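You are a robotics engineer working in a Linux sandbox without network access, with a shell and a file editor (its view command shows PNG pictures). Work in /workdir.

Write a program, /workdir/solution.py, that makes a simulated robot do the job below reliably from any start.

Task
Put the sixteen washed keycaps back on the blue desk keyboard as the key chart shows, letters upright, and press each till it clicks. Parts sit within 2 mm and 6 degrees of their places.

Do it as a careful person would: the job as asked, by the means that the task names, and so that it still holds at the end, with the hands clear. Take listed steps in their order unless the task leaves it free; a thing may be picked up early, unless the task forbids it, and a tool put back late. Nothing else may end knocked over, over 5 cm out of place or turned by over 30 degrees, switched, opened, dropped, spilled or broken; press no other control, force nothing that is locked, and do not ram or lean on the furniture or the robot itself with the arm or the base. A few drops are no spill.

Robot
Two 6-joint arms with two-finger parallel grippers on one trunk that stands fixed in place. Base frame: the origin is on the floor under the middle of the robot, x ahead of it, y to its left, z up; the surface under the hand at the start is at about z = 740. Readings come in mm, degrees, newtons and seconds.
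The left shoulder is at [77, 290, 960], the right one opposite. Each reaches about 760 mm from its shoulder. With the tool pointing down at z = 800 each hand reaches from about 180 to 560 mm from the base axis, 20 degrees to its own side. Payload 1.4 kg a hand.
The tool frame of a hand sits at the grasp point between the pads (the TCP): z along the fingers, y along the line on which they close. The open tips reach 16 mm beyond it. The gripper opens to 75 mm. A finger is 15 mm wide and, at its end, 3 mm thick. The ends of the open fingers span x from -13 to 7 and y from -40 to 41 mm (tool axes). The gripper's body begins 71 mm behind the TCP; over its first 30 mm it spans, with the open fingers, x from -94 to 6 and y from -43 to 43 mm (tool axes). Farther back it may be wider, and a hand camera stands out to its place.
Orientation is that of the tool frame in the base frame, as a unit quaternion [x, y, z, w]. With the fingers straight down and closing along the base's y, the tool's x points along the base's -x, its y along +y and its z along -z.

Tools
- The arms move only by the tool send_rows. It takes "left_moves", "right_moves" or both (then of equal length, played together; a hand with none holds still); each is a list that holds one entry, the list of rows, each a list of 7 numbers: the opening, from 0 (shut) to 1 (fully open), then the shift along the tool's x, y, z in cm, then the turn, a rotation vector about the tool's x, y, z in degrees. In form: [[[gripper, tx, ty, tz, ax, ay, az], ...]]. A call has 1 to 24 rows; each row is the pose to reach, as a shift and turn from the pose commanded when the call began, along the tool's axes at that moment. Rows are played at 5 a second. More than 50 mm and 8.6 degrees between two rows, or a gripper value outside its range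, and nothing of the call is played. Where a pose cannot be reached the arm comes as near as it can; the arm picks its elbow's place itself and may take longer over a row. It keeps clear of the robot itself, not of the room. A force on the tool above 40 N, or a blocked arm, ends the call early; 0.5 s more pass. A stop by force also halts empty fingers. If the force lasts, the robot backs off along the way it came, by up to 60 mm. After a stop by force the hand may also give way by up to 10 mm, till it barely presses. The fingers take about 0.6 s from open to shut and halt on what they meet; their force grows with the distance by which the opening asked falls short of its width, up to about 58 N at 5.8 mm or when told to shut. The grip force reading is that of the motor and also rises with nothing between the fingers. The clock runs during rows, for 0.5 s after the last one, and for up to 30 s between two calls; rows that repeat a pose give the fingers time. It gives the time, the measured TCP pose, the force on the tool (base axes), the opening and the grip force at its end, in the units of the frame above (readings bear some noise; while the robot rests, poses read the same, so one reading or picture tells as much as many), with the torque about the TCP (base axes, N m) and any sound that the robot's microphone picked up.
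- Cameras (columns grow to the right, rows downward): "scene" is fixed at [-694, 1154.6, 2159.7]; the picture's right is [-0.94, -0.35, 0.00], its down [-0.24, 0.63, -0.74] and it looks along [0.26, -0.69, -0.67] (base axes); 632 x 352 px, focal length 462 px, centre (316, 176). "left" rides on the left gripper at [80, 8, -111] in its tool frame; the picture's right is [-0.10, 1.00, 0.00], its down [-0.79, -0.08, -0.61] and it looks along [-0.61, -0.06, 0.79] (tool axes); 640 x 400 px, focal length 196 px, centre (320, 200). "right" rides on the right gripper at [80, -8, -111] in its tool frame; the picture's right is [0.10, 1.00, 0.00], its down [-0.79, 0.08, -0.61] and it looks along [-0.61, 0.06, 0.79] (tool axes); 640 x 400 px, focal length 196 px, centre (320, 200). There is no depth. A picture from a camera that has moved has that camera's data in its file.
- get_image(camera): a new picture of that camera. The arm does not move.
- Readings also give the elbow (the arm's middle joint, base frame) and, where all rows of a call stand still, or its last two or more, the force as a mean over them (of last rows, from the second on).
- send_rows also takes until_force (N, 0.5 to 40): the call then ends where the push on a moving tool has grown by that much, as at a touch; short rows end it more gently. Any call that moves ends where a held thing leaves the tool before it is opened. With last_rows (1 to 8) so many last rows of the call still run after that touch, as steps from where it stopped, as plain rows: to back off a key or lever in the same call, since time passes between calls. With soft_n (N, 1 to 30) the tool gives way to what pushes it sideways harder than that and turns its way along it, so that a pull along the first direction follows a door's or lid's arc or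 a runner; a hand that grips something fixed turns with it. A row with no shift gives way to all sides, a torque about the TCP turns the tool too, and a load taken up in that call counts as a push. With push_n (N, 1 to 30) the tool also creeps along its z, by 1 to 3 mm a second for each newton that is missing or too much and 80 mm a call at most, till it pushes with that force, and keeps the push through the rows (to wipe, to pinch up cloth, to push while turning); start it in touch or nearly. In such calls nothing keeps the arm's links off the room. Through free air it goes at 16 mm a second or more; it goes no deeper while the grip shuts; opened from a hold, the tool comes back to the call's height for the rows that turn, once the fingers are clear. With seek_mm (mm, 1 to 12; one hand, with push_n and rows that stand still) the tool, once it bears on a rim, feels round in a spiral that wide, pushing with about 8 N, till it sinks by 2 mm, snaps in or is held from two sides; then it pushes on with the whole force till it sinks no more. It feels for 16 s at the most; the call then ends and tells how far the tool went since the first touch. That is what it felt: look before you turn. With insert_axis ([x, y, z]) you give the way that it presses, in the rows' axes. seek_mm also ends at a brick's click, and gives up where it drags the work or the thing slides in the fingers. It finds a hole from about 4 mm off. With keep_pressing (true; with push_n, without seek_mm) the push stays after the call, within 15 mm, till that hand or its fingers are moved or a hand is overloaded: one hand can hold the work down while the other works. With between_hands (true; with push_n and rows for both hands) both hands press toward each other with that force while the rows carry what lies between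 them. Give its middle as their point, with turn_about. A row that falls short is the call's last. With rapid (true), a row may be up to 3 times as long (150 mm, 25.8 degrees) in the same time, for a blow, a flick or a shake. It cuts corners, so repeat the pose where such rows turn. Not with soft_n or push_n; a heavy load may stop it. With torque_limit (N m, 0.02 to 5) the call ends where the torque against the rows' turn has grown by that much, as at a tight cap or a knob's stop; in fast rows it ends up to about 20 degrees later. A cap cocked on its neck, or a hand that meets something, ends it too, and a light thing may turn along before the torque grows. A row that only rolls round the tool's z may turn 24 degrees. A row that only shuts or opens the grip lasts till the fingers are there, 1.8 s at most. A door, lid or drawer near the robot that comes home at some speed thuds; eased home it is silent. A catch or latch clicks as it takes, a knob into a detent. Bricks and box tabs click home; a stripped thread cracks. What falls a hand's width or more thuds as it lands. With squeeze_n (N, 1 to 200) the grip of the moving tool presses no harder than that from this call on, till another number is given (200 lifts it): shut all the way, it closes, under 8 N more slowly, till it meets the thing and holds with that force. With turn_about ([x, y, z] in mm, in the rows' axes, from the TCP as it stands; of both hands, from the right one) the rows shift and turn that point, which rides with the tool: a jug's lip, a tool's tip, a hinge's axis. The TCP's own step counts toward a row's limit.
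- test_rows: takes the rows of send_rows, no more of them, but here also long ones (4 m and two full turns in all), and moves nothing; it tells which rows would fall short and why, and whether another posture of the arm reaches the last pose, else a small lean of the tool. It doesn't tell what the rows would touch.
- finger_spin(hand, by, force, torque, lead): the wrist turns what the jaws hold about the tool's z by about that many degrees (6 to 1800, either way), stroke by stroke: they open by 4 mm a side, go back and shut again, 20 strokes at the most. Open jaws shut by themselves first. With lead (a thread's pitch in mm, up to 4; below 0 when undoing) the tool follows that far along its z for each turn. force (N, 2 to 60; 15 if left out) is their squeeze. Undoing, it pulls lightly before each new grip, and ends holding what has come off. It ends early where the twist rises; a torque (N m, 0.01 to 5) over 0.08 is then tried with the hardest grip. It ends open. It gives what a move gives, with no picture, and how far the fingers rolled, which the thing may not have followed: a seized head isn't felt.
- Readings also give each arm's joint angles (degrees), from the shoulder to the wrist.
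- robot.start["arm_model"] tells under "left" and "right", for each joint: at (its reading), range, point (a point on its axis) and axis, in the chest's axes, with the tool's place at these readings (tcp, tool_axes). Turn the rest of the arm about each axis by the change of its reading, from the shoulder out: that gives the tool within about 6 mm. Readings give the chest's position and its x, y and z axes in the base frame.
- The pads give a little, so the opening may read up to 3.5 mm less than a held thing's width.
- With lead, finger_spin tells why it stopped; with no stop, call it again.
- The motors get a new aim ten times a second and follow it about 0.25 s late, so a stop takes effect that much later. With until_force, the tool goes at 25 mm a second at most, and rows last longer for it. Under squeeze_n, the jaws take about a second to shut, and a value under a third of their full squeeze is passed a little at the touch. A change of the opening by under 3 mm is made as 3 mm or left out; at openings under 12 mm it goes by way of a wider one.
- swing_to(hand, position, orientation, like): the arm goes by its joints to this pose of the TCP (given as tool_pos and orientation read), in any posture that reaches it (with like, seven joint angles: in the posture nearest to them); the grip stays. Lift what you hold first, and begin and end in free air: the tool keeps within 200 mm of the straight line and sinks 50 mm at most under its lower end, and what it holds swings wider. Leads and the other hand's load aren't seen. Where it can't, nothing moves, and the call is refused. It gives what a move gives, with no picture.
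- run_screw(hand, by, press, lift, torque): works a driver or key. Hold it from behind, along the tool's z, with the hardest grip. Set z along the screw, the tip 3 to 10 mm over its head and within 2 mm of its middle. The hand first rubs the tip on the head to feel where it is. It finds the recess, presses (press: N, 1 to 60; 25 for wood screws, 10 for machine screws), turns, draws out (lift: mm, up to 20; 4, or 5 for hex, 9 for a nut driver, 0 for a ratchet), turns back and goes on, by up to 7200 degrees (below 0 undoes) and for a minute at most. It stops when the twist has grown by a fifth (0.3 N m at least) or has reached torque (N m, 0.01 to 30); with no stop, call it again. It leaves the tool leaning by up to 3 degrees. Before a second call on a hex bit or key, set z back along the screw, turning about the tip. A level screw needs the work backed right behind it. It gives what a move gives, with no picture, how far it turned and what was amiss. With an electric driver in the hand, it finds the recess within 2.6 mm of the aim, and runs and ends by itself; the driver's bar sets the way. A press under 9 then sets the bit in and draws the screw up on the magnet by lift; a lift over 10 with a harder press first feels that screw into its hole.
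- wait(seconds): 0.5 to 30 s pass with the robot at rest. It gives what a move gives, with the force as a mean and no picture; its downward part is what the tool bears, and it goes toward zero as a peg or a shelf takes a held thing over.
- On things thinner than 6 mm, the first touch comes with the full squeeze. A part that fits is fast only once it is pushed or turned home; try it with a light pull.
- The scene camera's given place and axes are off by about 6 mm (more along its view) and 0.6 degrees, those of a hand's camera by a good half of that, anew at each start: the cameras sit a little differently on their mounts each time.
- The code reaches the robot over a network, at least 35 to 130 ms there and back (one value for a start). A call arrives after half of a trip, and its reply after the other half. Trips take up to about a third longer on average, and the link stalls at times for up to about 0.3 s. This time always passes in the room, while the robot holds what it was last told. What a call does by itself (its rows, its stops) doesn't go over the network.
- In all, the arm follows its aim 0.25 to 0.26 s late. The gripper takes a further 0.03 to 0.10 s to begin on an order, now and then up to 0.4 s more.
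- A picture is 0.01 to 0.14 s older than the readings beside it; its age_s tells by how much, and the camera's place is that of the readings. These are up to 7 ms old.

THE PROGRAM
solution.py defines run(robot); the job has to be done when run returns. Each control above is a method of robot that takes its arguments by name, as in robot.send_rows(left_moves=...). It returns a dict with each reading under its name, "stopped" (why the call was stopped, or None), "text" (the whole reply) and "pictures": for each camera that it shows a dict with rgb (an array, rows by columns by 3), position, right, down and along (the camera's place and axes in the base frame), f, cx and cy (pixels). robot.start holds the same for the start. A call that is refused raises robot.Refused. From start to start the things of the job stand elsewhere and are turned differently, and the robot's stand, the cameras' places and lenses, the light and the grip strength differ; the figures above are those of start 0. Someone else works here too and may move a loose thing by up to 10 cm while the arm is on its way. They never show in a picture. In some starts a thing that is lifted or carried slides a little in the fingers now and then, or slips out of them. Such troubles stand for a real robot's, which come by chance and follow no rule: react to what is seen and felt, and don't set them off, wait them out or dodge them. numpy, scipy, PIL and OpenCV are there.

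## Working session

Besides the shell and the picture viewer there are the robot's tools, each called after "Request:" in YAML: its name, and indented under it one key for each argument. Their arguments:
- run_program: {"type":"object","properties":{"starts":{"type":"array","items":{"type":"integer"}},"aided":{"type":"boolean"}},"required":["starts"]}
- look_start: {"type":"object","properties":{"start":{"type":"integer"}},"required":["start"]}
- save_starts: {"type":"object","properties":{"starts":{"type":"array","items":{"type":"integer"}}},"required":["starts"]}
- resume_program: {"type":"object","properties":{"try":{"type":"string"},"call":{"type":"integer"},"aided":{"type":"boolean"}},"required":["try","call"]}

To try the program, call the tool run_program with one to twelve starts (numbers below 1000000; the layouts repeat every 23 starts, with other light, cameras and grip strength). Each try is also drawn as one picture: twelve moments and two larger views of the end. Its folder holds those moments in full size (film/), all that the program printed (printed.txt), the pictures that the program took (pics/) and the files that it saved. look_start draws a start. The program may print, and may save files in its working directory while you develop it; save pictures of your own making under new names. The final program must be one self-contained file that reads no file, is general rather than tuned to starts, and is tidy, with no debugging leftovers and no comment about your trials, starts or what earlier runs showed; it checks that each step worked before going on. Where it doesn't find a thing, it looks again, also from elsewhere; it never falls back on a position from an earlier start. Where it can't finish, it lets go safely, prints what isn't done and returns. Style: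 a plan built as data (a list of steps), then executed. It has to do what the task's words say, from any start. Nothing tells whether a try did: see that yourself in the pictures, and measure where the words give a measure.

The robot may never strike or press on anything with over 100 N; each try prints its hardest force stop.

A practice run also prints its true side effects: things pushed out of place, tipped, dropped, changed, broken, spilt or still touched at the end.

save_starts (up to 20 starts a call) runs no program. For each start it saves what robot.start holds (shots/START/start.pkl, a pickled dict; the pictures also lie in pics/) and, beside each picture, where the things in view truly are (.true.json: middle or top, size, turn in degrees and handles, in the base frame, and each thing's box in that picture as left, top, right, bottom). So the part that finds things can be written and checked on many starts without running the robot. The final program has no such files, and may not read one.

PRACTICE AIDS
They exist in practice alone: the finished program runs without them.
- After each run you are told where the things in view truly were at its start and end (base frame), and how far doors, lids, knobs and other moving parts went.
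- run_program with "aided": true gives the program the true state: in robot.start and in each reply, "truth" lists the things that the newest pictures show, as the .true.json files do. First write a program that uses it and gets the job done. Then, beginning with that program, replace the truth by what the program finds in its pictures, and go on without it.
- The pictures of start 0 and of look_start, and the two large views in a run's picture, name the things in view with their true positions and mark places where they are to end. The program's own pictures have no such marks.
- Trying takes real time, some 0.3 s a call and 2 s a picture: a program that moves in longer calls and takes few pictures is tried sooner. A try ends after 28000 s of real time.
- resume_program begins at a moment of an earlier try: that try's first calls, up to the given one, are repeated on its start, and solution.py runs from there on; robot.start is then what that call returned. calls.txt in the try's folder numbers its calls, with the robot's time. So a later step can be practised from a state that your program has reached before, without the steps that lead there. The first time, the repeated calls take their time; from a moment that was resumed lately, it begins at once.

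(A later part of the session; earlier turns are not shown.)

```bash
cd /workdir; cat src/p2_vision.py
```

```text
# ---------------------------------------------------------------- pictures

# A finger's end and a generous hull of the whole finger, in the tip's axes with y from its pad.
FINGER_END = np.array([(5, 0, 0), (5, 2.6, 0), (-6, 0, 0), (-6, 2.6, 0),
                       (5, 0, -20), (5, 6.3, -20), (-20, 0, -20), (-20, 6.3, -20)], float)
FINGER_HULL = np.r_[FINGER_END, box((5, -70), (0, 32), (-75,))]
GRIPPER_IN_PICTURE = np.array([(220, 272), (440, 255), (448, 345), (410, 400), (245, 400), (220, 350)])
CAP_FACES = ((4, 5, 6, 7), (0, 1, 5, 4), (1, 2, 6, 5), (2, 3, 7, 6), (3, 0, 4, 7), (3, 2, 1, 0))


def cover(corners, pixels, blur):
    """How much of each pixel the convex hull of the corners covers."""
    a = corners[cv2.convexHull(corners.astype(np.float32), returnPoints=False)[:, 0]]
    edges = np.roll(a, -1, 0) - a
    normals = np.c_[-edges[:, 1], edges[:, 0]] / np.maximum(np.linalg.norm(edges, axis=1), 1e-9)[:, None]
    return ndtr((pixels @ normals.T - (a * normals).sum(1)) / blur).prod(1)


def faces_eye(corners, face, eye):
    a, b, c = corners[list(face[:3])]
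    return np.cross(b - a, c - b) @ (eye - a) > 0


class Picture:
    """A hand camera's picture with the posture, the opening and the load at which it was taken."""

    def __init__(self, data, side, q, opening, mount, load=None):
        self.side, self.q, self.opening, self.mount, self.load = side, q, opening, mount, load
        self.f, self.centre = data["f"], np.array([data["cx"], data["cy"]]) - 0.5
        self.rgb = np.asarray(data["rgb"], np.float32)
        self.grey = cv2.cvtColor(self.rgb, cv2.COLOR_RGB2GRAY)
        red, cyan = self.rgb[..., 0], self.rgb[..., 1:].mean(2)
        table = (red < 0.7 * cyan) & (cyan > 25)
        table_red = np.median(red[table] / cyan[table]) if table.any() else 0.45
        self.table_level = float(np.median(cyan[table])) if table.any() else 70.0
        self.warmth = red - np.float32(table_red) * cyan  # nil on the table, in light or shade
        self.warm = (cv2.GaussianBlur(self.warmth, (0, 0), 0.8) > 0.17 * self.table_level).astype(np.uint8)

    def project(self, T, points):
        """The pixels of points given in a frame whose pose in the camera's frame is T."""
        p = apply(T, points)
        return p[..., :2] / np.maximum(p[..., 2:], 1.0) * self.f + self.centre

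    def homography(self, T):
        """From x, y in the frame T to pixels."""
        K = np.array([[self.f, 0, self.centre[0]], [0, self.f, self.centre[1]], [0, 0, 1]])
        return K @ T[:3, [0, 1, 3]]

    def on_plane(self, T, pixels):
        """Where pixels lie in the x, y plane of the frame T."""
        p = np.c_[pixels, np.ones(len(pixels))] @ np.linalg.inv(self.homography(T)).T
        return p[:, :2] / np.maximum(p[:, 2:], 1e-6)

    def rectify(self, image, T, half, scale):
        """The x, y plane of the frame T as seen from above, to `half` from its origin."""
        w, h = (2 * round(extent * scale) + 1 for extent in half)
        grid = np.array([[1, 0, (1 - w) / 2], [0, -1, (h - 1) / 2], [0, 0, scale]])
        return cv2.warpPerspective(image, self.homography(T) @ grid, (w, h),
                                   flags=cv2.INTER_CUBIC | cv2.WARP_INVERSE_MAP)

    def sharpness(self, T):
        """Pixels a millimetre at the origin of T, in the direction in which there are fewest."""
        p = self.project(T, [(0, 0, 0), (1, 0, 0), (0, 1, 0)])
        return np.linalg.svd(p[1:] - p[0], compute_uv=False)[1] if T[2, 3] > 20 else 0.0

    def shows(self, T, mask, sharpness):
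        """Whether the origin of T lies within the mask and is at least this sharp."""
        u, v = self.project(T, (0, 0, 0)).round().astype(int)
        return 0 <= u < mask.shape[1] and 0 <= v < mask.shape[0] and mask[v, u] and self.sharpness(T) >= sharpness

    def finger(self, shape, sign, mount=None):
        points = (shape + (0, self.opening / 2, 0)) * (1, sign, 1)
        return self.project(inverse(self.mount if mount is None else mount), points)

    def outline(self, T, corners):
        """A mask of the convex hull of these corners."""
        mask = np.zeros(self.grey.shape, np.uint8)
        if apply(T, corners)[:, 2].max() > 20:
            hull = cv2.convexHull(np.clip(self.project(T, corners) * 8, -1e6, 1e6).round().astype(np.int32))
            cv2.fillConvexPoly(mask, hull, 1, shift=3)
        return mask

    def open_view(self, margin=2):
        """A mask of the pixels that the hand and its load do not hide."""
        hand = np.zeros(self.grey.shape, np.uint8)
        if self.load:
            hand = grow(self.outline(inverse(self.mount) @ self.load.pose, cap_corners(self.load.key, 2)), 4)
        cv2.fillConvexPoly(hand, GRIPPER_IN_PICTURE, 1)
        for shape, sign in itertools.product((FINGER_END, FINGER_HULL[4:]), (1, -1)):
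            cv2.fillConvexPoly(hand, cv2.convexHull(self.finger(shape, sign).round().astype(np.int32)), 1)
        hand[[0, -1], :] = hand[:, [0, -1]] = 1
        return 1 - grow(hand, margin)


def grow(mask, pixels):
    return cv2.dilate(mask, cv2.getStructuringElement(cv2.MORPH_ELLIPSE, (2 * pixels + 1,) * 2))


def pixels_of(mask):
    v, u = np.nonzero(mask)
    return np.c_[u, v]


def patches(mask):
    """A mask for each connected part of this mask that is neither a speck nor huge."""
    count, labels, stats, _ = cv2.connectedComponentsWithStats(mask.astype(np.uint8))
    return [(labels == i).astype(np.uint8) for i in range(1, count) if 12 < stats[i, cv2.CC_STAT_AREA] < 9000]


def split(patch):
    """The parts of a patch that hang together only by necks, as touching caps do."""
    depth = cv2.distanceTransform(patch, cv2.DIST_L2, 5)
    for share in np.arange(0.2, 0.9, 0.08):
        cores = patches(depth > share * depth.max())
        if len(cores) > 1:
            nearest = np.argmin([cv2.distanceTransform(1 - core, cv2.DIST_L2, 5) for core in cores], 0)
            return [patch & (nearest == i) for i in range(len(cores))]
    return []


def fit_mount(pictures):
    """The camera's pose at the tip, from the fingers' outlines against the table, or None."""
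    def misfit(picture, sign, pixels, values, mount, blur):
        finger = cover(picture.finger(FINGER_END, sign, mount), pixels, blur)
        layers = np.c_[finger, (1 - finger)[:, None] * np.c_[np.ones(len(pixels)), pixels - pixels.mean(0)]]
        return (values - layers @ np.linalg.lstsq(layers, values, rcond=None)[0]) / 0.05

    def window(picture, sign, mount):
        u, v = picture.finger(FINGER_END, sign, mount)[:2].mean(0).round().astype(int)
        red, cyan = picture.rgb[..., 0], picture.rgb[..., 1:].mean(2)
        grey = np.median(cyan[330:390, 290:350]) / np.median(red[330:390, 290:350])
        pixels = box(range(u - 12, u + 13), range(v - 8, v + 15), (0,))[:, :2].astype(int)
        values = (cyan - grey * red)[pixels[:, 1], pixels[:, 0]]  # nil on the grey fingers
        return picture, sign, pixels, values / max(np.percentile(values, 70), 5.0)

    mount = pictures[0].mount
    fingers = list(itertools.product(pictures, (1, -1)))
    for blur, worst in ((3.0, math.inf), (1.4, 0.3), (1.4, 0.25)):
        windows = [window(picture, sign, mount) for picture, sign in fingers]
        x, _ = robust_fit(lambda x: np.concatenate([misfit(*w, shift(*x) @ mount, blur) for w in windows]), [5] * 3)
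        mount = shift(*x) @ mount
        fingers = [w[:2] for w in windows if np.log1p((misfit(*w, mount, 1.4) / 2) ** 2).mean() < worst]
        places = [sign * picture.opening / 2 for picture, sign in fingers]
        if len(places) < 4 or np.ptp(places) < 55:
            return None
    return mount


# ---------------------------------------------------------------- seeing the keyboard

KEYS_MAP = np.dstack(np.meshgrid(*(np.linspace(-half, half, 2 * half * SHEET_SCALE + 1) for half in KEYS_HALF))) * (1, -1)


def keyboard_guesses(picture, camera, missing):
    """Poses at which a rough drawing of the keyboard matches the picture, best first."""
    scale, half = 0.25, (480, 480)
    drawing = np.zeros((141, 329), np.float32)
    drawing[16:125, 15:314] = 0.15
    for key in KEYS.values():
        if key.name not in missing:
            u, v = round(164 + key.x), round(70 - key.y)
            drawing[v - 8:v + 9, u - int(key.half) + 1:u + int(key.half)] = 0.4 if key.colour == "grey" else 1.0
    drawing = cv2.resize(cv2.GaussianBlur(drawing, (0, 0), 4), None, fx=scale, fy=scale, interpolation=cv2.INTER_AREA)
    warmth = cv2.GaussianBlur(picture.warmth * picture.open_view(), (0, 0), 1.5) / picture.table_level
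    found = []
    for yaw in range(0, 360, 4):
        frame = level(400, 0, KEY_TOPS, yaw)
        view = picture.rectify(warmth, inverse(camera) @ frame, half, scale)
        noise = np.float32(np.indices(view.shape).sum(0) % 2 * 0.1)  # keeps blank regions from matching
        _, score, _, (u, v) = cv2.minMaxLoc(cv2.matchTemplate(view + noise, drawing, cv2.TM_CCOEFF_NORMED))
        x, y = (np.array([u, v]) + (np.array(drawing.shape) - view.shape)[::-1] / 2) / scale
        found.append((score, frame @ shift(x, -y)))
    guesses = []
    for score, T in sorted(found, key=lambda f: -f[0]):
        if score > 0.45 and all(length(between(T, other)) > 25 for other in guesses):
            guesses.append(T)
    return guesses[:4]


def detail(image):
    """An image at the sheet's scale without its slow changes of light, and without its rim."""
    return (image - cv2.GaussianBlur(image, (0, 0), 1.5 * SHEET_SCALE, borderType=cv2.BORDER_REPLICATE))[2:-2, 2:-2]


def find_legend(picture, top, key, reach):
    """How well the key's legend matches within `reach` of the middle of the frame `top`, and where."""
    half = np.array(key.legend.shape[::-1]) // 2 / SHEET_SCALE + reach
    view = picture.rectify(picture.grey, top, half, SHEET_SCALE)
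    legend = -key.legend if key.colour == "cream" else key.legend
    in_shade = detail(np.log(np.maximum(view, 0) + 8)), detail(legend)
    scores = max((cv2.matchTemplate(*pair, cv2.TM_CCOEFF_NORMED) for pair in ((view, legend), in_shade)), key=np.max)
    _, best, _, (u, v) = cv2.minMaxLoc(scores)
    if not (0 < u < scores.shape[1] - 1 and 0 < v < scores.shape[0] - 1):
        return 0.0, np.zeros(2)

    def peak(a, b, c):
        return (a - c) / min(2 * (a - 2 * b + c), -1e-6)

    x = u + peak(*scores[v, u - 1:u + 2]) - (scores.shape[1] - 1) / 2
    y = v + peak(*scores[v - 1:v + 2, u]) - (scores.shape[0] - 1) / 2
    return best, np.array([x, -y]) / SHEET_SCALE


def locate_keyboard(picture, T, missing, reach):
    """Match the keys' legends near the keyboard's pose T in the camera's frame.

    Gives the keys' middles and their pixels, or None.
    """
    visible = picture.open_view(8)
    for reach, slack in ((reach, 0.25 * reach), (3.5, 0.8), (2.0, 0.5)):
        points, found, tried = [], [], 0
        for key in KEYS.values():
            top = T @ shift(key.x, key.y)
            if is_bar(key) or key.name in missing or not picture.shows(top, visible, 0.55):
                continue
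            score, offset = find_legend(picture, top, key, reach)
            tried += 1
            if score > 0.7:
                points.append((key.x, key.y, 0))
                found.append((key.x + offset[0], key.y + offset[1], 0))
        if len(points) < 3:
            return None
        points, found = np.array(points), np.array(found)
        model = cv2.estimateAffine2D if len(points) > 7 else cv2.estimateAffinePartial2D
        agree = model(points[:, :2].copy(), found[:, :2].copy(), ransacReprojThreshold=slack)[1].ravel() > 0
        if agree.sum() < max(3, 0.3 * len(points)):
            return None
        points, pixels = points[agree], picture.project(T, found[agree])
        x, _ = robust_fit(lambda x: (picture.project(T @ nudge(x), points) - pixels).ravel() / 0.25, [20] * 3 + [3] * 3)
        T = T @ nudge(x)
    good = np.linalg.norm(picture.project(T, points) - pixels, axis=1) < 0.6
    return (points[good], pixels[good]) if good.sum() >= max(3, 0.65 * tried) else None


def keyboard_misfit(picture, T, missing):
    """The squared difference between the keys, at pose T in the camera's frame, and a drawing of them.

    Gives two maps of the keys at the sheet's scale: that difference, and how well each place shows.
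    """
    eye, view = inverse(T)[:3, 3], picture.rectify(picture.rgb[..., 1], T, KEYS_HALF, SHEET_SCALE)
    labels, ink = np.zeros(view.shape, np.uint8), np.zeros_like(view)
    for key in sorted(KEYS.values(), key=lambda key: -length(eye[:2] - (key.x, key.y))):
        if key.name in missing:
            continue
        corners = cap_corners(key) + (key.x, key.y, -CAP_HEIGHT)
        on_tops = eye + (corners - eye) * eye[2] / (eye[2] - corners[:, 2:])
        uv = np.rint((on_tops[:, :2] * (1, -1) + KEYS_HALF) * SHEET_SCALE).astype(np.int32)
        for label, face in enumerate(CAP_FACES, {"cream": 1, "grey": 7, "orange": 13}[key.colour]):
            if faces_eye(corners, face, eye):
                cv2.fillConvexPoly(labels, uv[list(face)], label)
        if not is_bar(key):
            (h, w), (u, v) = key.legend.shape, np.rint(uv[4:].mean(0)).astype(int)
            ink[v - h // 2:v + h // 2 + 1, u - w // 2:u + w // 2 + 1] = key.legend
    seen = picture.rectify(picture.open_view(6), T, KEYS_HALF, SHEET_SCALE) > 0
    seen &= (np.linalg.norm(KEYS_MAP - eye[:2], axis=2) < 0.8 * eye[2]) & (np.abs(KEYS_MAP[..., 1]) < 44)
    drawing = np.zeros_like(view)
    for label in np.unique(labels[seen & (ink < 0.1)]):
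        drawing[labels == label] = np.median(view[seen & (ink < 0.1) & (labels == label)])

    def blur(image, mm):
        return cv2.GaussianBlur(np.float32(image * seen), (0, 0), mm * SHEET_SCALE)

    cream = max(drawing.max(), 1.0)
    drawing = blur(drawing + ink * (np.where(labels < 7, 0.2, 1.0) * cream - drawing), 0.7)
    light = (blur(view, 12) + 1) / (blur(drawing, 12) + 1)
    return blur((blur(view / light - drawing, 0.8) / cream) ** 2, 5), blur(1, 5)


def worst_patch(misfits, key):
    """Where the keyboard's misfits show something of this cap's size: x, y and its turn, or None."""
    misfit, seen = np.sum(misfits, 0)
    misfit = np.sqrt(misfit / (seen + 0.3))
    if misfit.max() < 0.15:
        return None
    place = KEYS_MAP[np.unravel_index(misfit.argmax(), misfit.shape)]
    for _ in range(3):
        points = KEYS_MAP[(misfit > 0.65 * misfit.max()) & (np.linalg.norm(KEYS_MAP - place, axis=2) < key.half + 12)]
        place = points.mean(0)
    along = np.linalg.eigh(np.cov(points.T))[1][:, 1]
    return *place, math.degrees(math.atan2(along[1], along[0])) * (key.half > 10)


# ---------------------------------------------------------------- seeing the caps

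def face_layers(picture, T, corners, pixels, inside=False):
    """What share of each pixel the faces of a cap's shape have, as seen from without or from within."""
    eye, uv = inverse(T)[:3, 3], picture.project(T, corners)
    faces = np.zeros((len(pixels), len(CAP_FACES)))
    for i, face in enumerate(CAP_FACES):
        if faces_eye(corners, face, eye) != inside:
            faces[:, i] = cover(uv[list(face)], pixels, 0.9)
    return faces * (cover(uv[:4] if inside else uv, pixels, 0.9) / np.maximum(faces.sum(1), 1e-9))[:, None]


def cap_layers(picture, key, T, pixels, legend):
    """What share of each pixel the faces of a cap, its print and the background have."""
    faces, ink = face_layers(picture, T, cap_corners(key, 0.1), pixels), np.zeros(len(pixels))
    background, eye_height = 1 - faces.sum(1), inverse(T)[2, 3]
    if eye_height < 0:
        hollow = face_layers(picture, T, cap_corners(key, -CAP_WALL), pixels, inside=True)
        faces += hollow
        faces[:, -1] -= hollow.sum(1)
    elif eye_height > CAP_HEIGHT and not is_bar(key):
        x, y = picture.on_plane(T @ shift(z=CAP_HEIGHT), pixels).T
        if legend:
            h, w = key.legend.shape
            ink = map_coordinates(key.legend, [(h - 1) / 2 - y * SHEET_SCALE, (w - 1) / 2 + x * SHEET_SCALE], order=1)
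        else:
            ink = ndtr(key.half - 5.5 - np.abs(x)) * ndtr(3.5 - np.abs(y))
    return np.c_[faces, ink, background]


def fit_cap(picture, key, T, mask, freedom, legend=True, rounds=8):
    """Fit a cap's shape to the masked pixels, from its pose T in the camera's frame: cost and pose.

    Each row of `freedom` is a shift and turn in the cap's axes by which it may well differ from T.
    """
    pixels = pixels_of(mask)
    if len(pixels) < 20:
        return math.inf, T
    values = picture.warmth[pixels[:, 1], pixels[:, 0]].astype(float)
    brightest = max(np.percentile(values, 90), 10.0)
    values /= brightest
    usual = np.array([1, 0.6, 0.6, 0.6, 0.6, 0.6, 0, 0])
    trust = np.diag([0.5, 2, 2, 2, 2, 2, 0.1, 300])
    noise = math.hypot(0.06, 2.5 / brightest)
    spread = np.linalg.norm(freedom, axis=1)
    ways = np.asarray(freedom) / spread[:, None]

    def residuals(x):
        layers = cap_layers(picture, key, T @ nudge(x @ ways), pixels, legend)
        shades = np.linalg.solve(layers.T @ layers + trust, layers.T @ values + trust @ usual)
        return (values - layers @ shades) / noise

    x, cost = robust_fit(residuals, spread, rounds)
    return cost, T @ nudge(x @ ways)


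def read_cap(picture, T, keys):
    """Which of these keys an upright cap is and how it is turned: (score, key, pose), best first."""
    readings = []
    for key in keys:
        for yaw in range(0, 360, 90 if key.half < 10 else 180):
            pose = T @ turn("z", yaw)
            readings.append((find_legend(picture, pose @ shift(z=CAP_HEIGHT), key, 1.3)[0], key, pose))
    return sorted(readings, key=lambda r: -r[0])


def hollowness(picture, key, T):
    """By what share the middle of a cap's base is darker than its rim."""
    def warmth(inset):
        corners = cap_corners(key, -inset)[:4]
        ring = np.linspace(corners, np.roll(corners, 1, 0), 8).reshape(-1, 3)
        return map_coordinates(picture.warmth, picture.project(T, ring).T[::-1], order=1)

    return 1 - np.median(warmth(4.5)) / max(np.percentile(warmth(0.8), 35), 1.0)
```

```bash
cd /workdir; cat src/p3_scene.py src/p4_arm.py
```

```text
# ---------------------------------------------------------------- what the pictures have shown

WORK_AREA = ((140, 740), (-500, 500))
MAP_FRAME, MAP_HALF, MAP_SCALE = shift(440, 0, TABLE), (400, 600), 0.2
BOARD_BOX = box((-BOARD_HALF[0], BOARD_HALF[0]), (-BOARD_HALF[1], BOARD_HALF[1]), (TABLE - KEY_TOPS, -8))
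KEYS_BOX = box((-141, 141), (-46, 46), (0,))
SIDE_TILT = 90 + math.degrees(math.atan2(CAP_TAPER, CAP_HEIGHT))
RESTS = (np.eye(4), turn("x", 180), turn("x", SIDE_TILT), turn("y", SIDE_TILT))  # on its base, top, side or end

Blob = namedtuple("Blob", "place size mask")


def on_table(key, T):
    """The same pose, raised or lowered till the cap touches the table."""
    return shift(z=TABLE - apply(T, cap_corners(key))[:, 2].min()) @ T


def middle(T):
    """The middle of a cap with this pose."""
    return apply(T, (0, 0, CAP_HEIGHT / 2))


def tilt(T):
    return math.degrees(math.acos(max(-1.0, min(1.0, T[2, 2]))))


def upright(T):
    return tilt(T) < 30


class Scene:
    """The keyboard, the caps that lie on the table, bare table, and spots where something unread lies."""

    def __init__(self):
        self.estimate = Estimate()
        self.has_keyboard = False
        self.seated = set()
        self.on_stem = set()  # caps that were last seen on their stems, clicked or not
        self.lying = set()
        self.unread = []
        self.drawn = np.zeros(2)  # how far the hands have drawn the keyboard
        self.bare = np.zeros([2 * round(half * MAP_SCALE) + 1 for half in MAP_HALF[::-1]], bool)

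    def pose(self, name):
        return self.estimate.pose(name)

    def place(self, name):
        """Where the cap is, or was last."""
        return middle(self.pose(name))[:2]

    def solid(self, name):
        """A box round the keyboard or a cap: the pose of its middle and its half sizes."""
        if name == "keyboard":
            return self.pose(name) @ shift(z=(TABLE - KEY_TOPS) / 2), np.array([*BOARD_HALF, (KEY_TOPS - TABLE) / 2])
        return self.pose(name) @ shift(z=CAP_HEIGHT / 2), np.array([KEYS[name].half, 9, CAP_HEIGHT / 2])

    def standing(self):
        """The caps that surely stand upright on the table; a blank one that has fallen may only seem to."""
        return {name for name in self.lying if upright(self.pose(name))
                and not (is_bar(KEYS[name]) and name in self.estimate.fallen)}

    def astray(self):
        """The caps that were seen once, but are neither on their stems nor known to stand upright."""
        accounted = self.seated | self.on_stem | self.standing()
        return [name for name in WASHED if name in self.estimate.placed and name not in accounted]

    def slot(self, key):
        """The cap's pose when it is home."""
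        return self.pose("keyboard") @ shift(key.x, key.y, -CAP_HEIGHT)

    def camera(self, picture):
        return self.estimate.tip(picture.side, picture.q) @ picture.mount

    def in_camera(self, picture, T):
        return inverse(self.camera(picture)) @ T

    def is_bare(self, points):
        """Whether the table under each point has been seen bare."""
        x, y = (np.asarray(points)[..., :2] - MAP_FRAME[:2, 3]).T * MAP_SCALE
        rows, columns = self.bare.shape
        return self.bare[np.clip(np.rint(rows // 2 - y), 0, rows - 1).astype(int),
                         np.clip(np.rint(columns // 2 + x), 0, columns - 1).astype(int)]

    def see_keyboard(self, picture, search=True):
        """Fix the keyboard from its legends; with `search`, wherever in the picture it may be."""
        missing = set(WASHED) - self.seated

        def guesses():
            if self.has_keyboard:
                yield self.pose("keyboard"), False
            if search:
                yield from ((T, True) for T in keyboard_guesses(picture, self.camera(picture), missing))

        for T, anew in guesses():
            match = locate_keyboard(picture, self.in_camera(picture, T), missing, 12 if anew else 8)
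            if match and (not anew or len(match[0]) >= 10) and self.estimate.see(picture, "keyboard", T, *match, 0.3):
                self.has_keyboard = True
                return True
        return False

    def see_stems(self, picture):
        """Note which caps show on their stems, in a picture in which the keyboard has been fixed."""
        visible = picture.open_view(10)
        for key in (KEYS[name] for name in WASHED if name not in self.lying):
            top = self.in_camera(picture, self.slot(key) @ shift(z=CAP_HEIGHT))
            if not picture.shows(top, visible, 0.8):
                continue
            if is_bar(key):
                bar, row = (picture.rectify(picture.grey, top @ shift(y=y), (30, 4), 1) for y in (0, KEY_PITCH))
                score = np.percentile(bar, 25) / max(np.percentile(row, 85), 1.0)
            else:
                score = find_legend(picture, top, key, 3)[0]
            if score > 0.72:
                self.on_stem.add(key.name)
            elif score < 0.5:
                self.on_stem.discard(key.name)

    def table_view(self, picture):
        """A mask of the pixels that neither the hand nor the keyboard hides."""
        board = picture.outline(self.in_camera(picture, self.pose("keyboard")), np.r_[BOARD_BOX, KEYS_BOX])
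        return picture.open_view() & 1 - grow(board, 2)

    def map_table(self, picture):
        """Note where the picture shows the table bare, and where it shows something on it."""
        frame = self.in_camera(picture, MAP_FRAME)
        view, warm = self.table_view(picture), grow(picture.warm, 1)
        y, x = np.indices(self.bare.shape) / MAP_SCALE
        near = np.hypot(x - MAP_HALF[0] - inverse(frame)[0, 3], MAP_HALF[1] - y - inverse(frame)[1, 3])
        seen = (picture.rectify(view, frame, MAP_HALF, MAP_SCALE) > 0) & (near < 1.3 * inverse(frame)[2, 3])
        self.bare[seen] = picture.rectify(warm, frame, MAP_HALF, MAP_SCALE)[seen] == 0

    def blob(self, picture, patch, view):
        """A patch that is not of the table's colour as a blob, or None if it cannot be a cap."""
        plane = self.in_camera(picture, shift(z=TABLE + CAP_HEIGHT / 2))
        place, sides, _ = cv2.minAreaRect(picture.on_plane(plane, pixels_of(patch)).astype(np.float32))
        if 9 < min(sides) < 70 and max(sides) < 190 and all(a < p < b for p, (a, b) in zip(place, WORK_AREA)):
            return Blob(np.array(place), max(sides), grow(patch, 4) & view & 1 - grow(picture.warm & view & 1 - patch, 1))
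        return None

    def fit_resting(self, picture, key, T, mask, legend=True, rounds=8):
        """Fit a cap that keeps the same face on the table: cost and pose, both poses in the camera."""
        up = self.camera(picture)[2, :3] @ T[:3, :3]
        freedom = [(3, 0, 0, 0, 0, 0), (0, 3, 0, 0, 0, 0), (0, 0, 3, 0, 0, 0), (0, 0, 0, *(20 * up))]
        return fit_cap(picture, key, T, mask, freedom, legend and up[2] > 0.9, rounds)

    def fit_blob(self, picture, blob, key, rest, turns):
        """Fit the cap, tilted as `rest` and turned by about one of `turns`, to the blob."""
        def start(yaw):
            T = on_table(key, turn("z", yaw) @ rest)
            return self.in_camera(picture, shift(*(blob.place - middle(T)[:2])) @ T)

        starts = [self.fit_resting(picture, key, start(yaw), blob.mask, False, 0) for yaw in turns]
        return self.fit_resting(picture, key, min(starts, key=lambda fit: fit[0])[1], blob.mask, False)

    def read_blob(self, picture, blob):
        """The upright cap that this blob is and its pose in the camera, or None."""
        fits = []
        for half in {KEYS[name].half for name in WASHED}:
            keys = [KEYS[name] for name in WASHED if KEYS[name].half == half]
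            if -4 < blob.size - 2 * half < 16:
                turns = range(0, 90, 15) if half < 10 else range(0, 180, 10 if half < 30 else 4)
                fits.append((*self.fit_blob(picture, blob, keys[0], np.eye(4), turns), keys))
        for cost, T, keys in sorted(fits, key=lambda f: f[0]):
            if cost > 0.5:
                break
            if is_bar(keys[0]):
                return keys[0], T
            (best, key, T), (second, _, _) = read_cap(picture, T, keys)[:2]
            if best > 0.75 and 1 - second > 1.5 * (1 - best):
                return key, T
        return None

    def read_fallen(self, picture, blob):
        """The stray cap that this blob is if it lies on its top or a side, and its pose in the camera, or None."""
        def distance(name):
            return length(self.place(name) - blob.place)

        if picture.load or any(distance(name) < 15 for name in self.standing()):
            return None
        strays = [name for name in self.astray() if distance(name) < (30 if name in self.lying else 220)]
        for key in {KEYS[name].half: KEYS[name] for name in sorted(strays, key=distance, reverse=True)}.values():
            if -6 < blob.size - 2 * key.half < 16:
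                turns = range(0, 360, 15 if key.half < 30 else 5)
                standing, on_top, *on_side = (self.fit_blob(picture, blob, key, rest, turns) for rest in RESTS)
                if on_top[0] < 0.55 and hollowness(picture, key, on_top[1]) > (-0.2 if is_bar(key) else 0.08):
                    return key, on_top[1]
                cost, T = min(on_side, key=first)
                if cost < min(0.5, 0.85 * standing[0], 0.85 * on_top[0]):
                    return key, T
        return None

    def see_cap(self, picture, key, T, mask):
        """Fix a cap on the table, given its rough pose in the camera."""
        cost, T = self.fit_resting(picture, key, T, mask)
        if cost > 0.6:
            return False
        seen = self.camera(picture) @ T
        if key.name in self.lying and (is_bar(key) or not upright(seen)):
            alike = [turn("z", yaw) for yaw in range(0, 360, 90 if key.half < 10 else 180)]
            same = min(alike, key=lambda U: length(between(self.pose(key.name), seen @ U)[3:]))
            T, seen = T @ same, seen @ same
        points = cap_corners(key)[:4] * 0.4 + (0, 0, CAP_HEIGHT / 2)
        if not self.estimate.see(picture, key.name, on_table(key, seen), points, picture.project(T, points), 0.5):
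            return False
        self.lying = {name for name in self.lying if length(self.place(name) - self.place(key.name)) > 9} | {key.name}
        return True

    def see_blob(self, picture, blob):
        """Read a blob and fix the cap that it is; give its name, or None."""
        reading = self.read_blob(picture, blob)
        if reading is None or is_bar(reading[0]):
            reading = self.read_fallen(picture, blob) or reading
        if reading and reading[0].name not in self.seated and self.see_cap(picture, *reading, blob.mask):
            return reading[0].name
        return None

    def see_table(self, picture):
        """Read the caps that show well enough, and note the other blobs; give the names that were read."""
        self.map_table(picture)
        view, read = self.table_view(picture), set()
        waiting = patches(picture.warm & view)
        while waiting:
            patch = waiting.pop()
            blob = self.blob(picture, patch, view)
            if blob is None:
                continue
            legible = picture.sharpness(self.in_camera(picture, shift(*blob.place, TABLE + CAP_HEIGHT))) > 0.72
            if legible and (name := self.see_blob(picture, blob)):
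                read.add(name)
            elif legible and (parts := split(patch)):
                waiting += parts
            elif all(length(blob.place - spot) > 20 for spot in self.unread):
                self.unread.append(blob.place)
        around = box((-5, 0, 5), (-5, 0, 5), (0,))[:, :2]
        self.lying = {name for name in self.lying if not self.is_bare(self.place(name) + around).all()}
        self.unread = [spot for spot in self.unread if not self.is_bare(spot + around).all()
                       and all(length(spot - self.place(name)) > 20 for name in self.lying)]
        self.on_stem -= read
        return read

    def track_cap(self, picture, key):
        """Fix a cap that should still be within a few millimetres of its known place."""
        T = self.in_camera(picture, self.pose(key.name))
        view, warm = self.table_view(picture), picture.warm
        near = picture.outline(T, cap_corners(key, 4))
        _, labels = cv2.connectedComponents(warm & view)
        counts = np.bincount(labels[(near & warm & view) > 0], minlength=1)
        mask = (labels == counts.argmax()).astype(np.uint8) & warm
        mask = grow(mask, 4) & grow(near, 6) & view & (1 - grow(warm - mask, 1))
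        return counts.max() > 40 and self.see_cap(picture, key, T, mask)


# ---------------------------------------------------------------- moving an arm

FULL_OPENING = 75.0
STIFFNESS = np.array([80, 80, 80, 15, 10, 10])  # N m a radian
DITHER = np.array([0.45, 1.0, -0.75, 0.65, 0.7, 0.65])  # about each joint's play under friction
USUAL_DROOP = np.array([0.0, 0.0, -1.5])

Load = namedtuple("Load", "key grasp pose opening")  # pose: the cap's, in the tip's frame


def pose_from(rotation, position):
    T = np.eye(4)
    T[:3, :3], T[:3, 3] = rotation.as_matrix(), position
    return T


def pushing(side, q, force):
    """The joint angles to command for an arm that is held at q to push down with this force."""
    _, J = jacobian(lambda angles: forward(side, angles)[2:3, 3], q, 0.01)
    return q - force * J[0] * math.degrees(1) ** 2 / 1000 / STIFFNESS


def skirt_trunk(side, q):
    """These joint angles, or, in free air near the trunk, others that take the hand out far enough to pass it."""
    for _ in range(12):
        T = forward(side, q)
        if T[2, 3] > KEY_TOPS + 20 and trunk_room(side, q) < 15:
            q = backward(side, shift(x=8) @ T)
    return q


class Arm:
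    """One arm with its gripper and camera."""

    def __init__(self, robot, side, estimate):
        self.robot, self.side, self.estimate = robot, side, estimate
        self.command = self.read(robot.start)
        self.asked_opening = self.opening
        self.command_known = True
        self.droop = USUAL_DROOP
        self.load = None
        self.clicked = False
        self.parked = False
        data = robot.start["pictures"][side]
        axes = Rotation.from_matrix(np.array([data["right"], data["down"], data["along"]]).T)
        self.mount = inverse(self.command) @ pose_from(axes, data["position"])

    def read(self, reply):
        tcp = pose_from(Rotation.from_quat(reply[f"{self.side}_orientation"]), reply[f"{self.side}_tool_pos"])
        self.q = backward(self.side, tcp @ TCP_TO_TIP)
        self.opening, self.joint_readings = reply[f"{self.side}_opening"], reply[f"{self.side}_joint angles"]
        self.estimate.moved(self.side, self.q)
        return tcp @ TCP_TO_TIP

    def tip(self):
        return self.estimate.tip(self.side, self.q)

    def look(self):
        data = self.robot.get_image(camera=self.side)["pictures"][self.side]
        return Picture(data, self.side, self.q, self.opening, self.mount, self.load)

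    def rows(self, postures):
        """The rows that lead from the commanded pose through these joint angles."""
        start = self.command @ inverse(TCP_TO_TIP)
        steps = (between(start, forward(self.side, q) @ inverse(TCP_TO_TIP)) for q in postures)
        grip = min(self.asked_opening / FULL_OPENING, 1.0)
        return {f"{self.side}_moves": [[[grip, *map(float, v[:3] / 10), *map(float, v[3:])] for v in steps]]}

    def play(self, postures, **options):
        """Pass through these joint angles, with rows between those that lie far apart."""
        path, last = [], backward(self.side, self.command)
        for q in postures:
            step = between(forward(self.side, last), forward(self.side, q))
            count = math.ceil(max(length(step[:3]) / 42, length(step[3:]) / 7.5, np.abs(q - last).max() / 12, 1))
            path += [last + (q - last) * (i + 1) / count for i in range(count)]
            last = q
        self.parked = False
        try:
            reply = self.robot.send_rows(**self.rows(path[:24]), **options)
        except self.robot.Refused as refusal:
            raise Trouble(f"a move was refused: {refusal}") from refusal
        measured, text, end = self.read(reply), reply["text"], forward(self.side, path[:24][-1])
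        self.clicked |= "snap" in text or "click" in text
        stopped = reply["stopped"] or "is now the measured one" in text
        self.command = measured if stopped else end
        self.command_known &= not (stopped or "out of reach" in text)
        if self.load and ("left the tool" in text or self.opening < 8):
            self.estimate.lose(self.load.key.name, self.tip() @ self.load.pose)
            self.load = None
            raise Trouble("it slipped from the fingers")
        if stopped or ("out of reach" in text and length(between(measured, end)[:3]) > 50):
            raise Trouble(reply["stopped"] or "the arm could not go there")
        if path[24:]:
            self.play(path[24:], **options)

    def anchor(self):
        """In free air, command the present pose anew: after a stop, the pose commanded is not known well."""
        tcp = forward(self.side, self.q) @ inverse(TCP_TO_TIP)
        with contextlib.suppress(self.robot.Refused):
            self.read(self.robot.swing_to(hand=self.side, position=tcp[:3, 3].tolist(), like=list(self.joint_readings),
                                          orientation=Rotation.from_matrix(tcp[:3, :3]).as_quat().tolist()))
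            self.command, self.command_known, self.droop = tcp @ TCP_TO_TIP, True, USUAL_DROOP

    def set_opening(self, opening, **options):
        self.asked_opening = opening
        self.play([backward(self.side, self.command)] * 3, **options)

    def shut(self, squeeze):
        """Shut the fingers and give them time to come to rest."""
        self.set_opening(0, squeeze_n=squeeze)
        self.set_opening(0)

    def aim(self, T):
        """The joint angles to command for the tip to come to this pose."""
        return np.clip(self.estimate.joints(self.side, shift(*-self.droop) @ T), JOINT_LOW + 2, JOINT_HIGH - 1)

    def aimed(self, q):
        """The pose to which the tip comes when these joint angles are commanded."""
        return shift(*self.droop) @ self.estimate.tip(self.side, q)

    def route(self, T, height, step=40.0):
        """Joint angles that lead up to `height`, over, and down to the pose T."""
        def raised(pose):
            return shift(z=max(0.0, height - pose[2, 3])) @ pose

        def straight(A, B):
            count = math.ceil(length(B[:3, 3] - A[:3, 3]) / step)
            return [self.aim(shift(*(A[:3, 3] - B[:3, 3]) * (1 - (i + 1) / count)) @ B) for i in range(count)]

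        start = self.aimed(backward(self.side, self.command))
        begin, end = self.aim(raised(start)), self.aim(raised(T))
        span = between(raised(start), raised(T))
        count = math.ceil(max(length(span[:3]) / step, np.abs(end - begin).max() / 7, 1))
        over = []
        for i in range(1, count + 1):
            q = begin + (end - begin) * i / count
            pose = self.aimed(q)
            wanted = raised(start)[2, 3] + (raised(T)[2, 3] - raised(start)[2, 3]) * i / count
            levelled = self.aim(shift(z=wanted - pose[2, 3]) @ pose)
            over.append(levelled if joint_room(levelled) > 3 else q)
        *way, goal = straight(start, raised(start)) + over + straight(raised(T), T)
        return [*(skirt_trunk(self.side, q) for q in way), goal]

    def travel(self, T, height=0.0, step=40.0):
        if not self.command_known and self.tip()[2, 3] > KEY_TOPS + 12:
            self.anchor()
        self.play(self.route(T, height, step))

    def rise(self, height, step=10.0):
        """Straight up to this height, if the tip is below it."""
        if self.tip()[2, 3] < height - 3:
            self.travel(shift(z=height - self.tip()[2, 3]) @ self.tip(), step=step)

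    def shake(self, q, amplitude=1.9, **options):
        """Command these joint angles with a fading dither, so that friction does not hold the joints back."""
        swings = [q + DITHER * (-1) ** i * a for i, a in enumerate(np.linspace(amplitude, 0.4, 12))]
        self.play([q, *swings, q], **options)

    def settle(self, T, tolerance, tries, point=(0, 0, 0)):
        """Bring a point of the hand to where it is at pose T, within this tolerance (level, vertical)."""
        for _ in range(tries):
            self.shake(self.aim(T))
            miss = apply(self.tip(), point) - apply(T, point)
            gain = np.interp(self.q[2], (50, 70), (0.25, 0.7 if length(miss) > 3 else 0.35))  # a straight arm scatters
            self.droop = np.clip(self.droop + gain * miss, -10, 10)
            if length(miss[:2]) < tolerance[0] and abs(miss[2]) < tolerance[1]:
                return True
        return False

    def slide(self, way):
        """Move level by this much in short steps, against whatever the fingers take along."""
        start = self.tip()
        for share in np.linspace(0.2, 1, 5):
            self.settle(shift(*way * share) @ start, (5, 2), 1)

    def push(self, T, force, **options):
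        """Push straight down on what holds the tip at pose T."""
        self.shake(pushing(self.side, self.aim(T), force), 1.3, **options)
```

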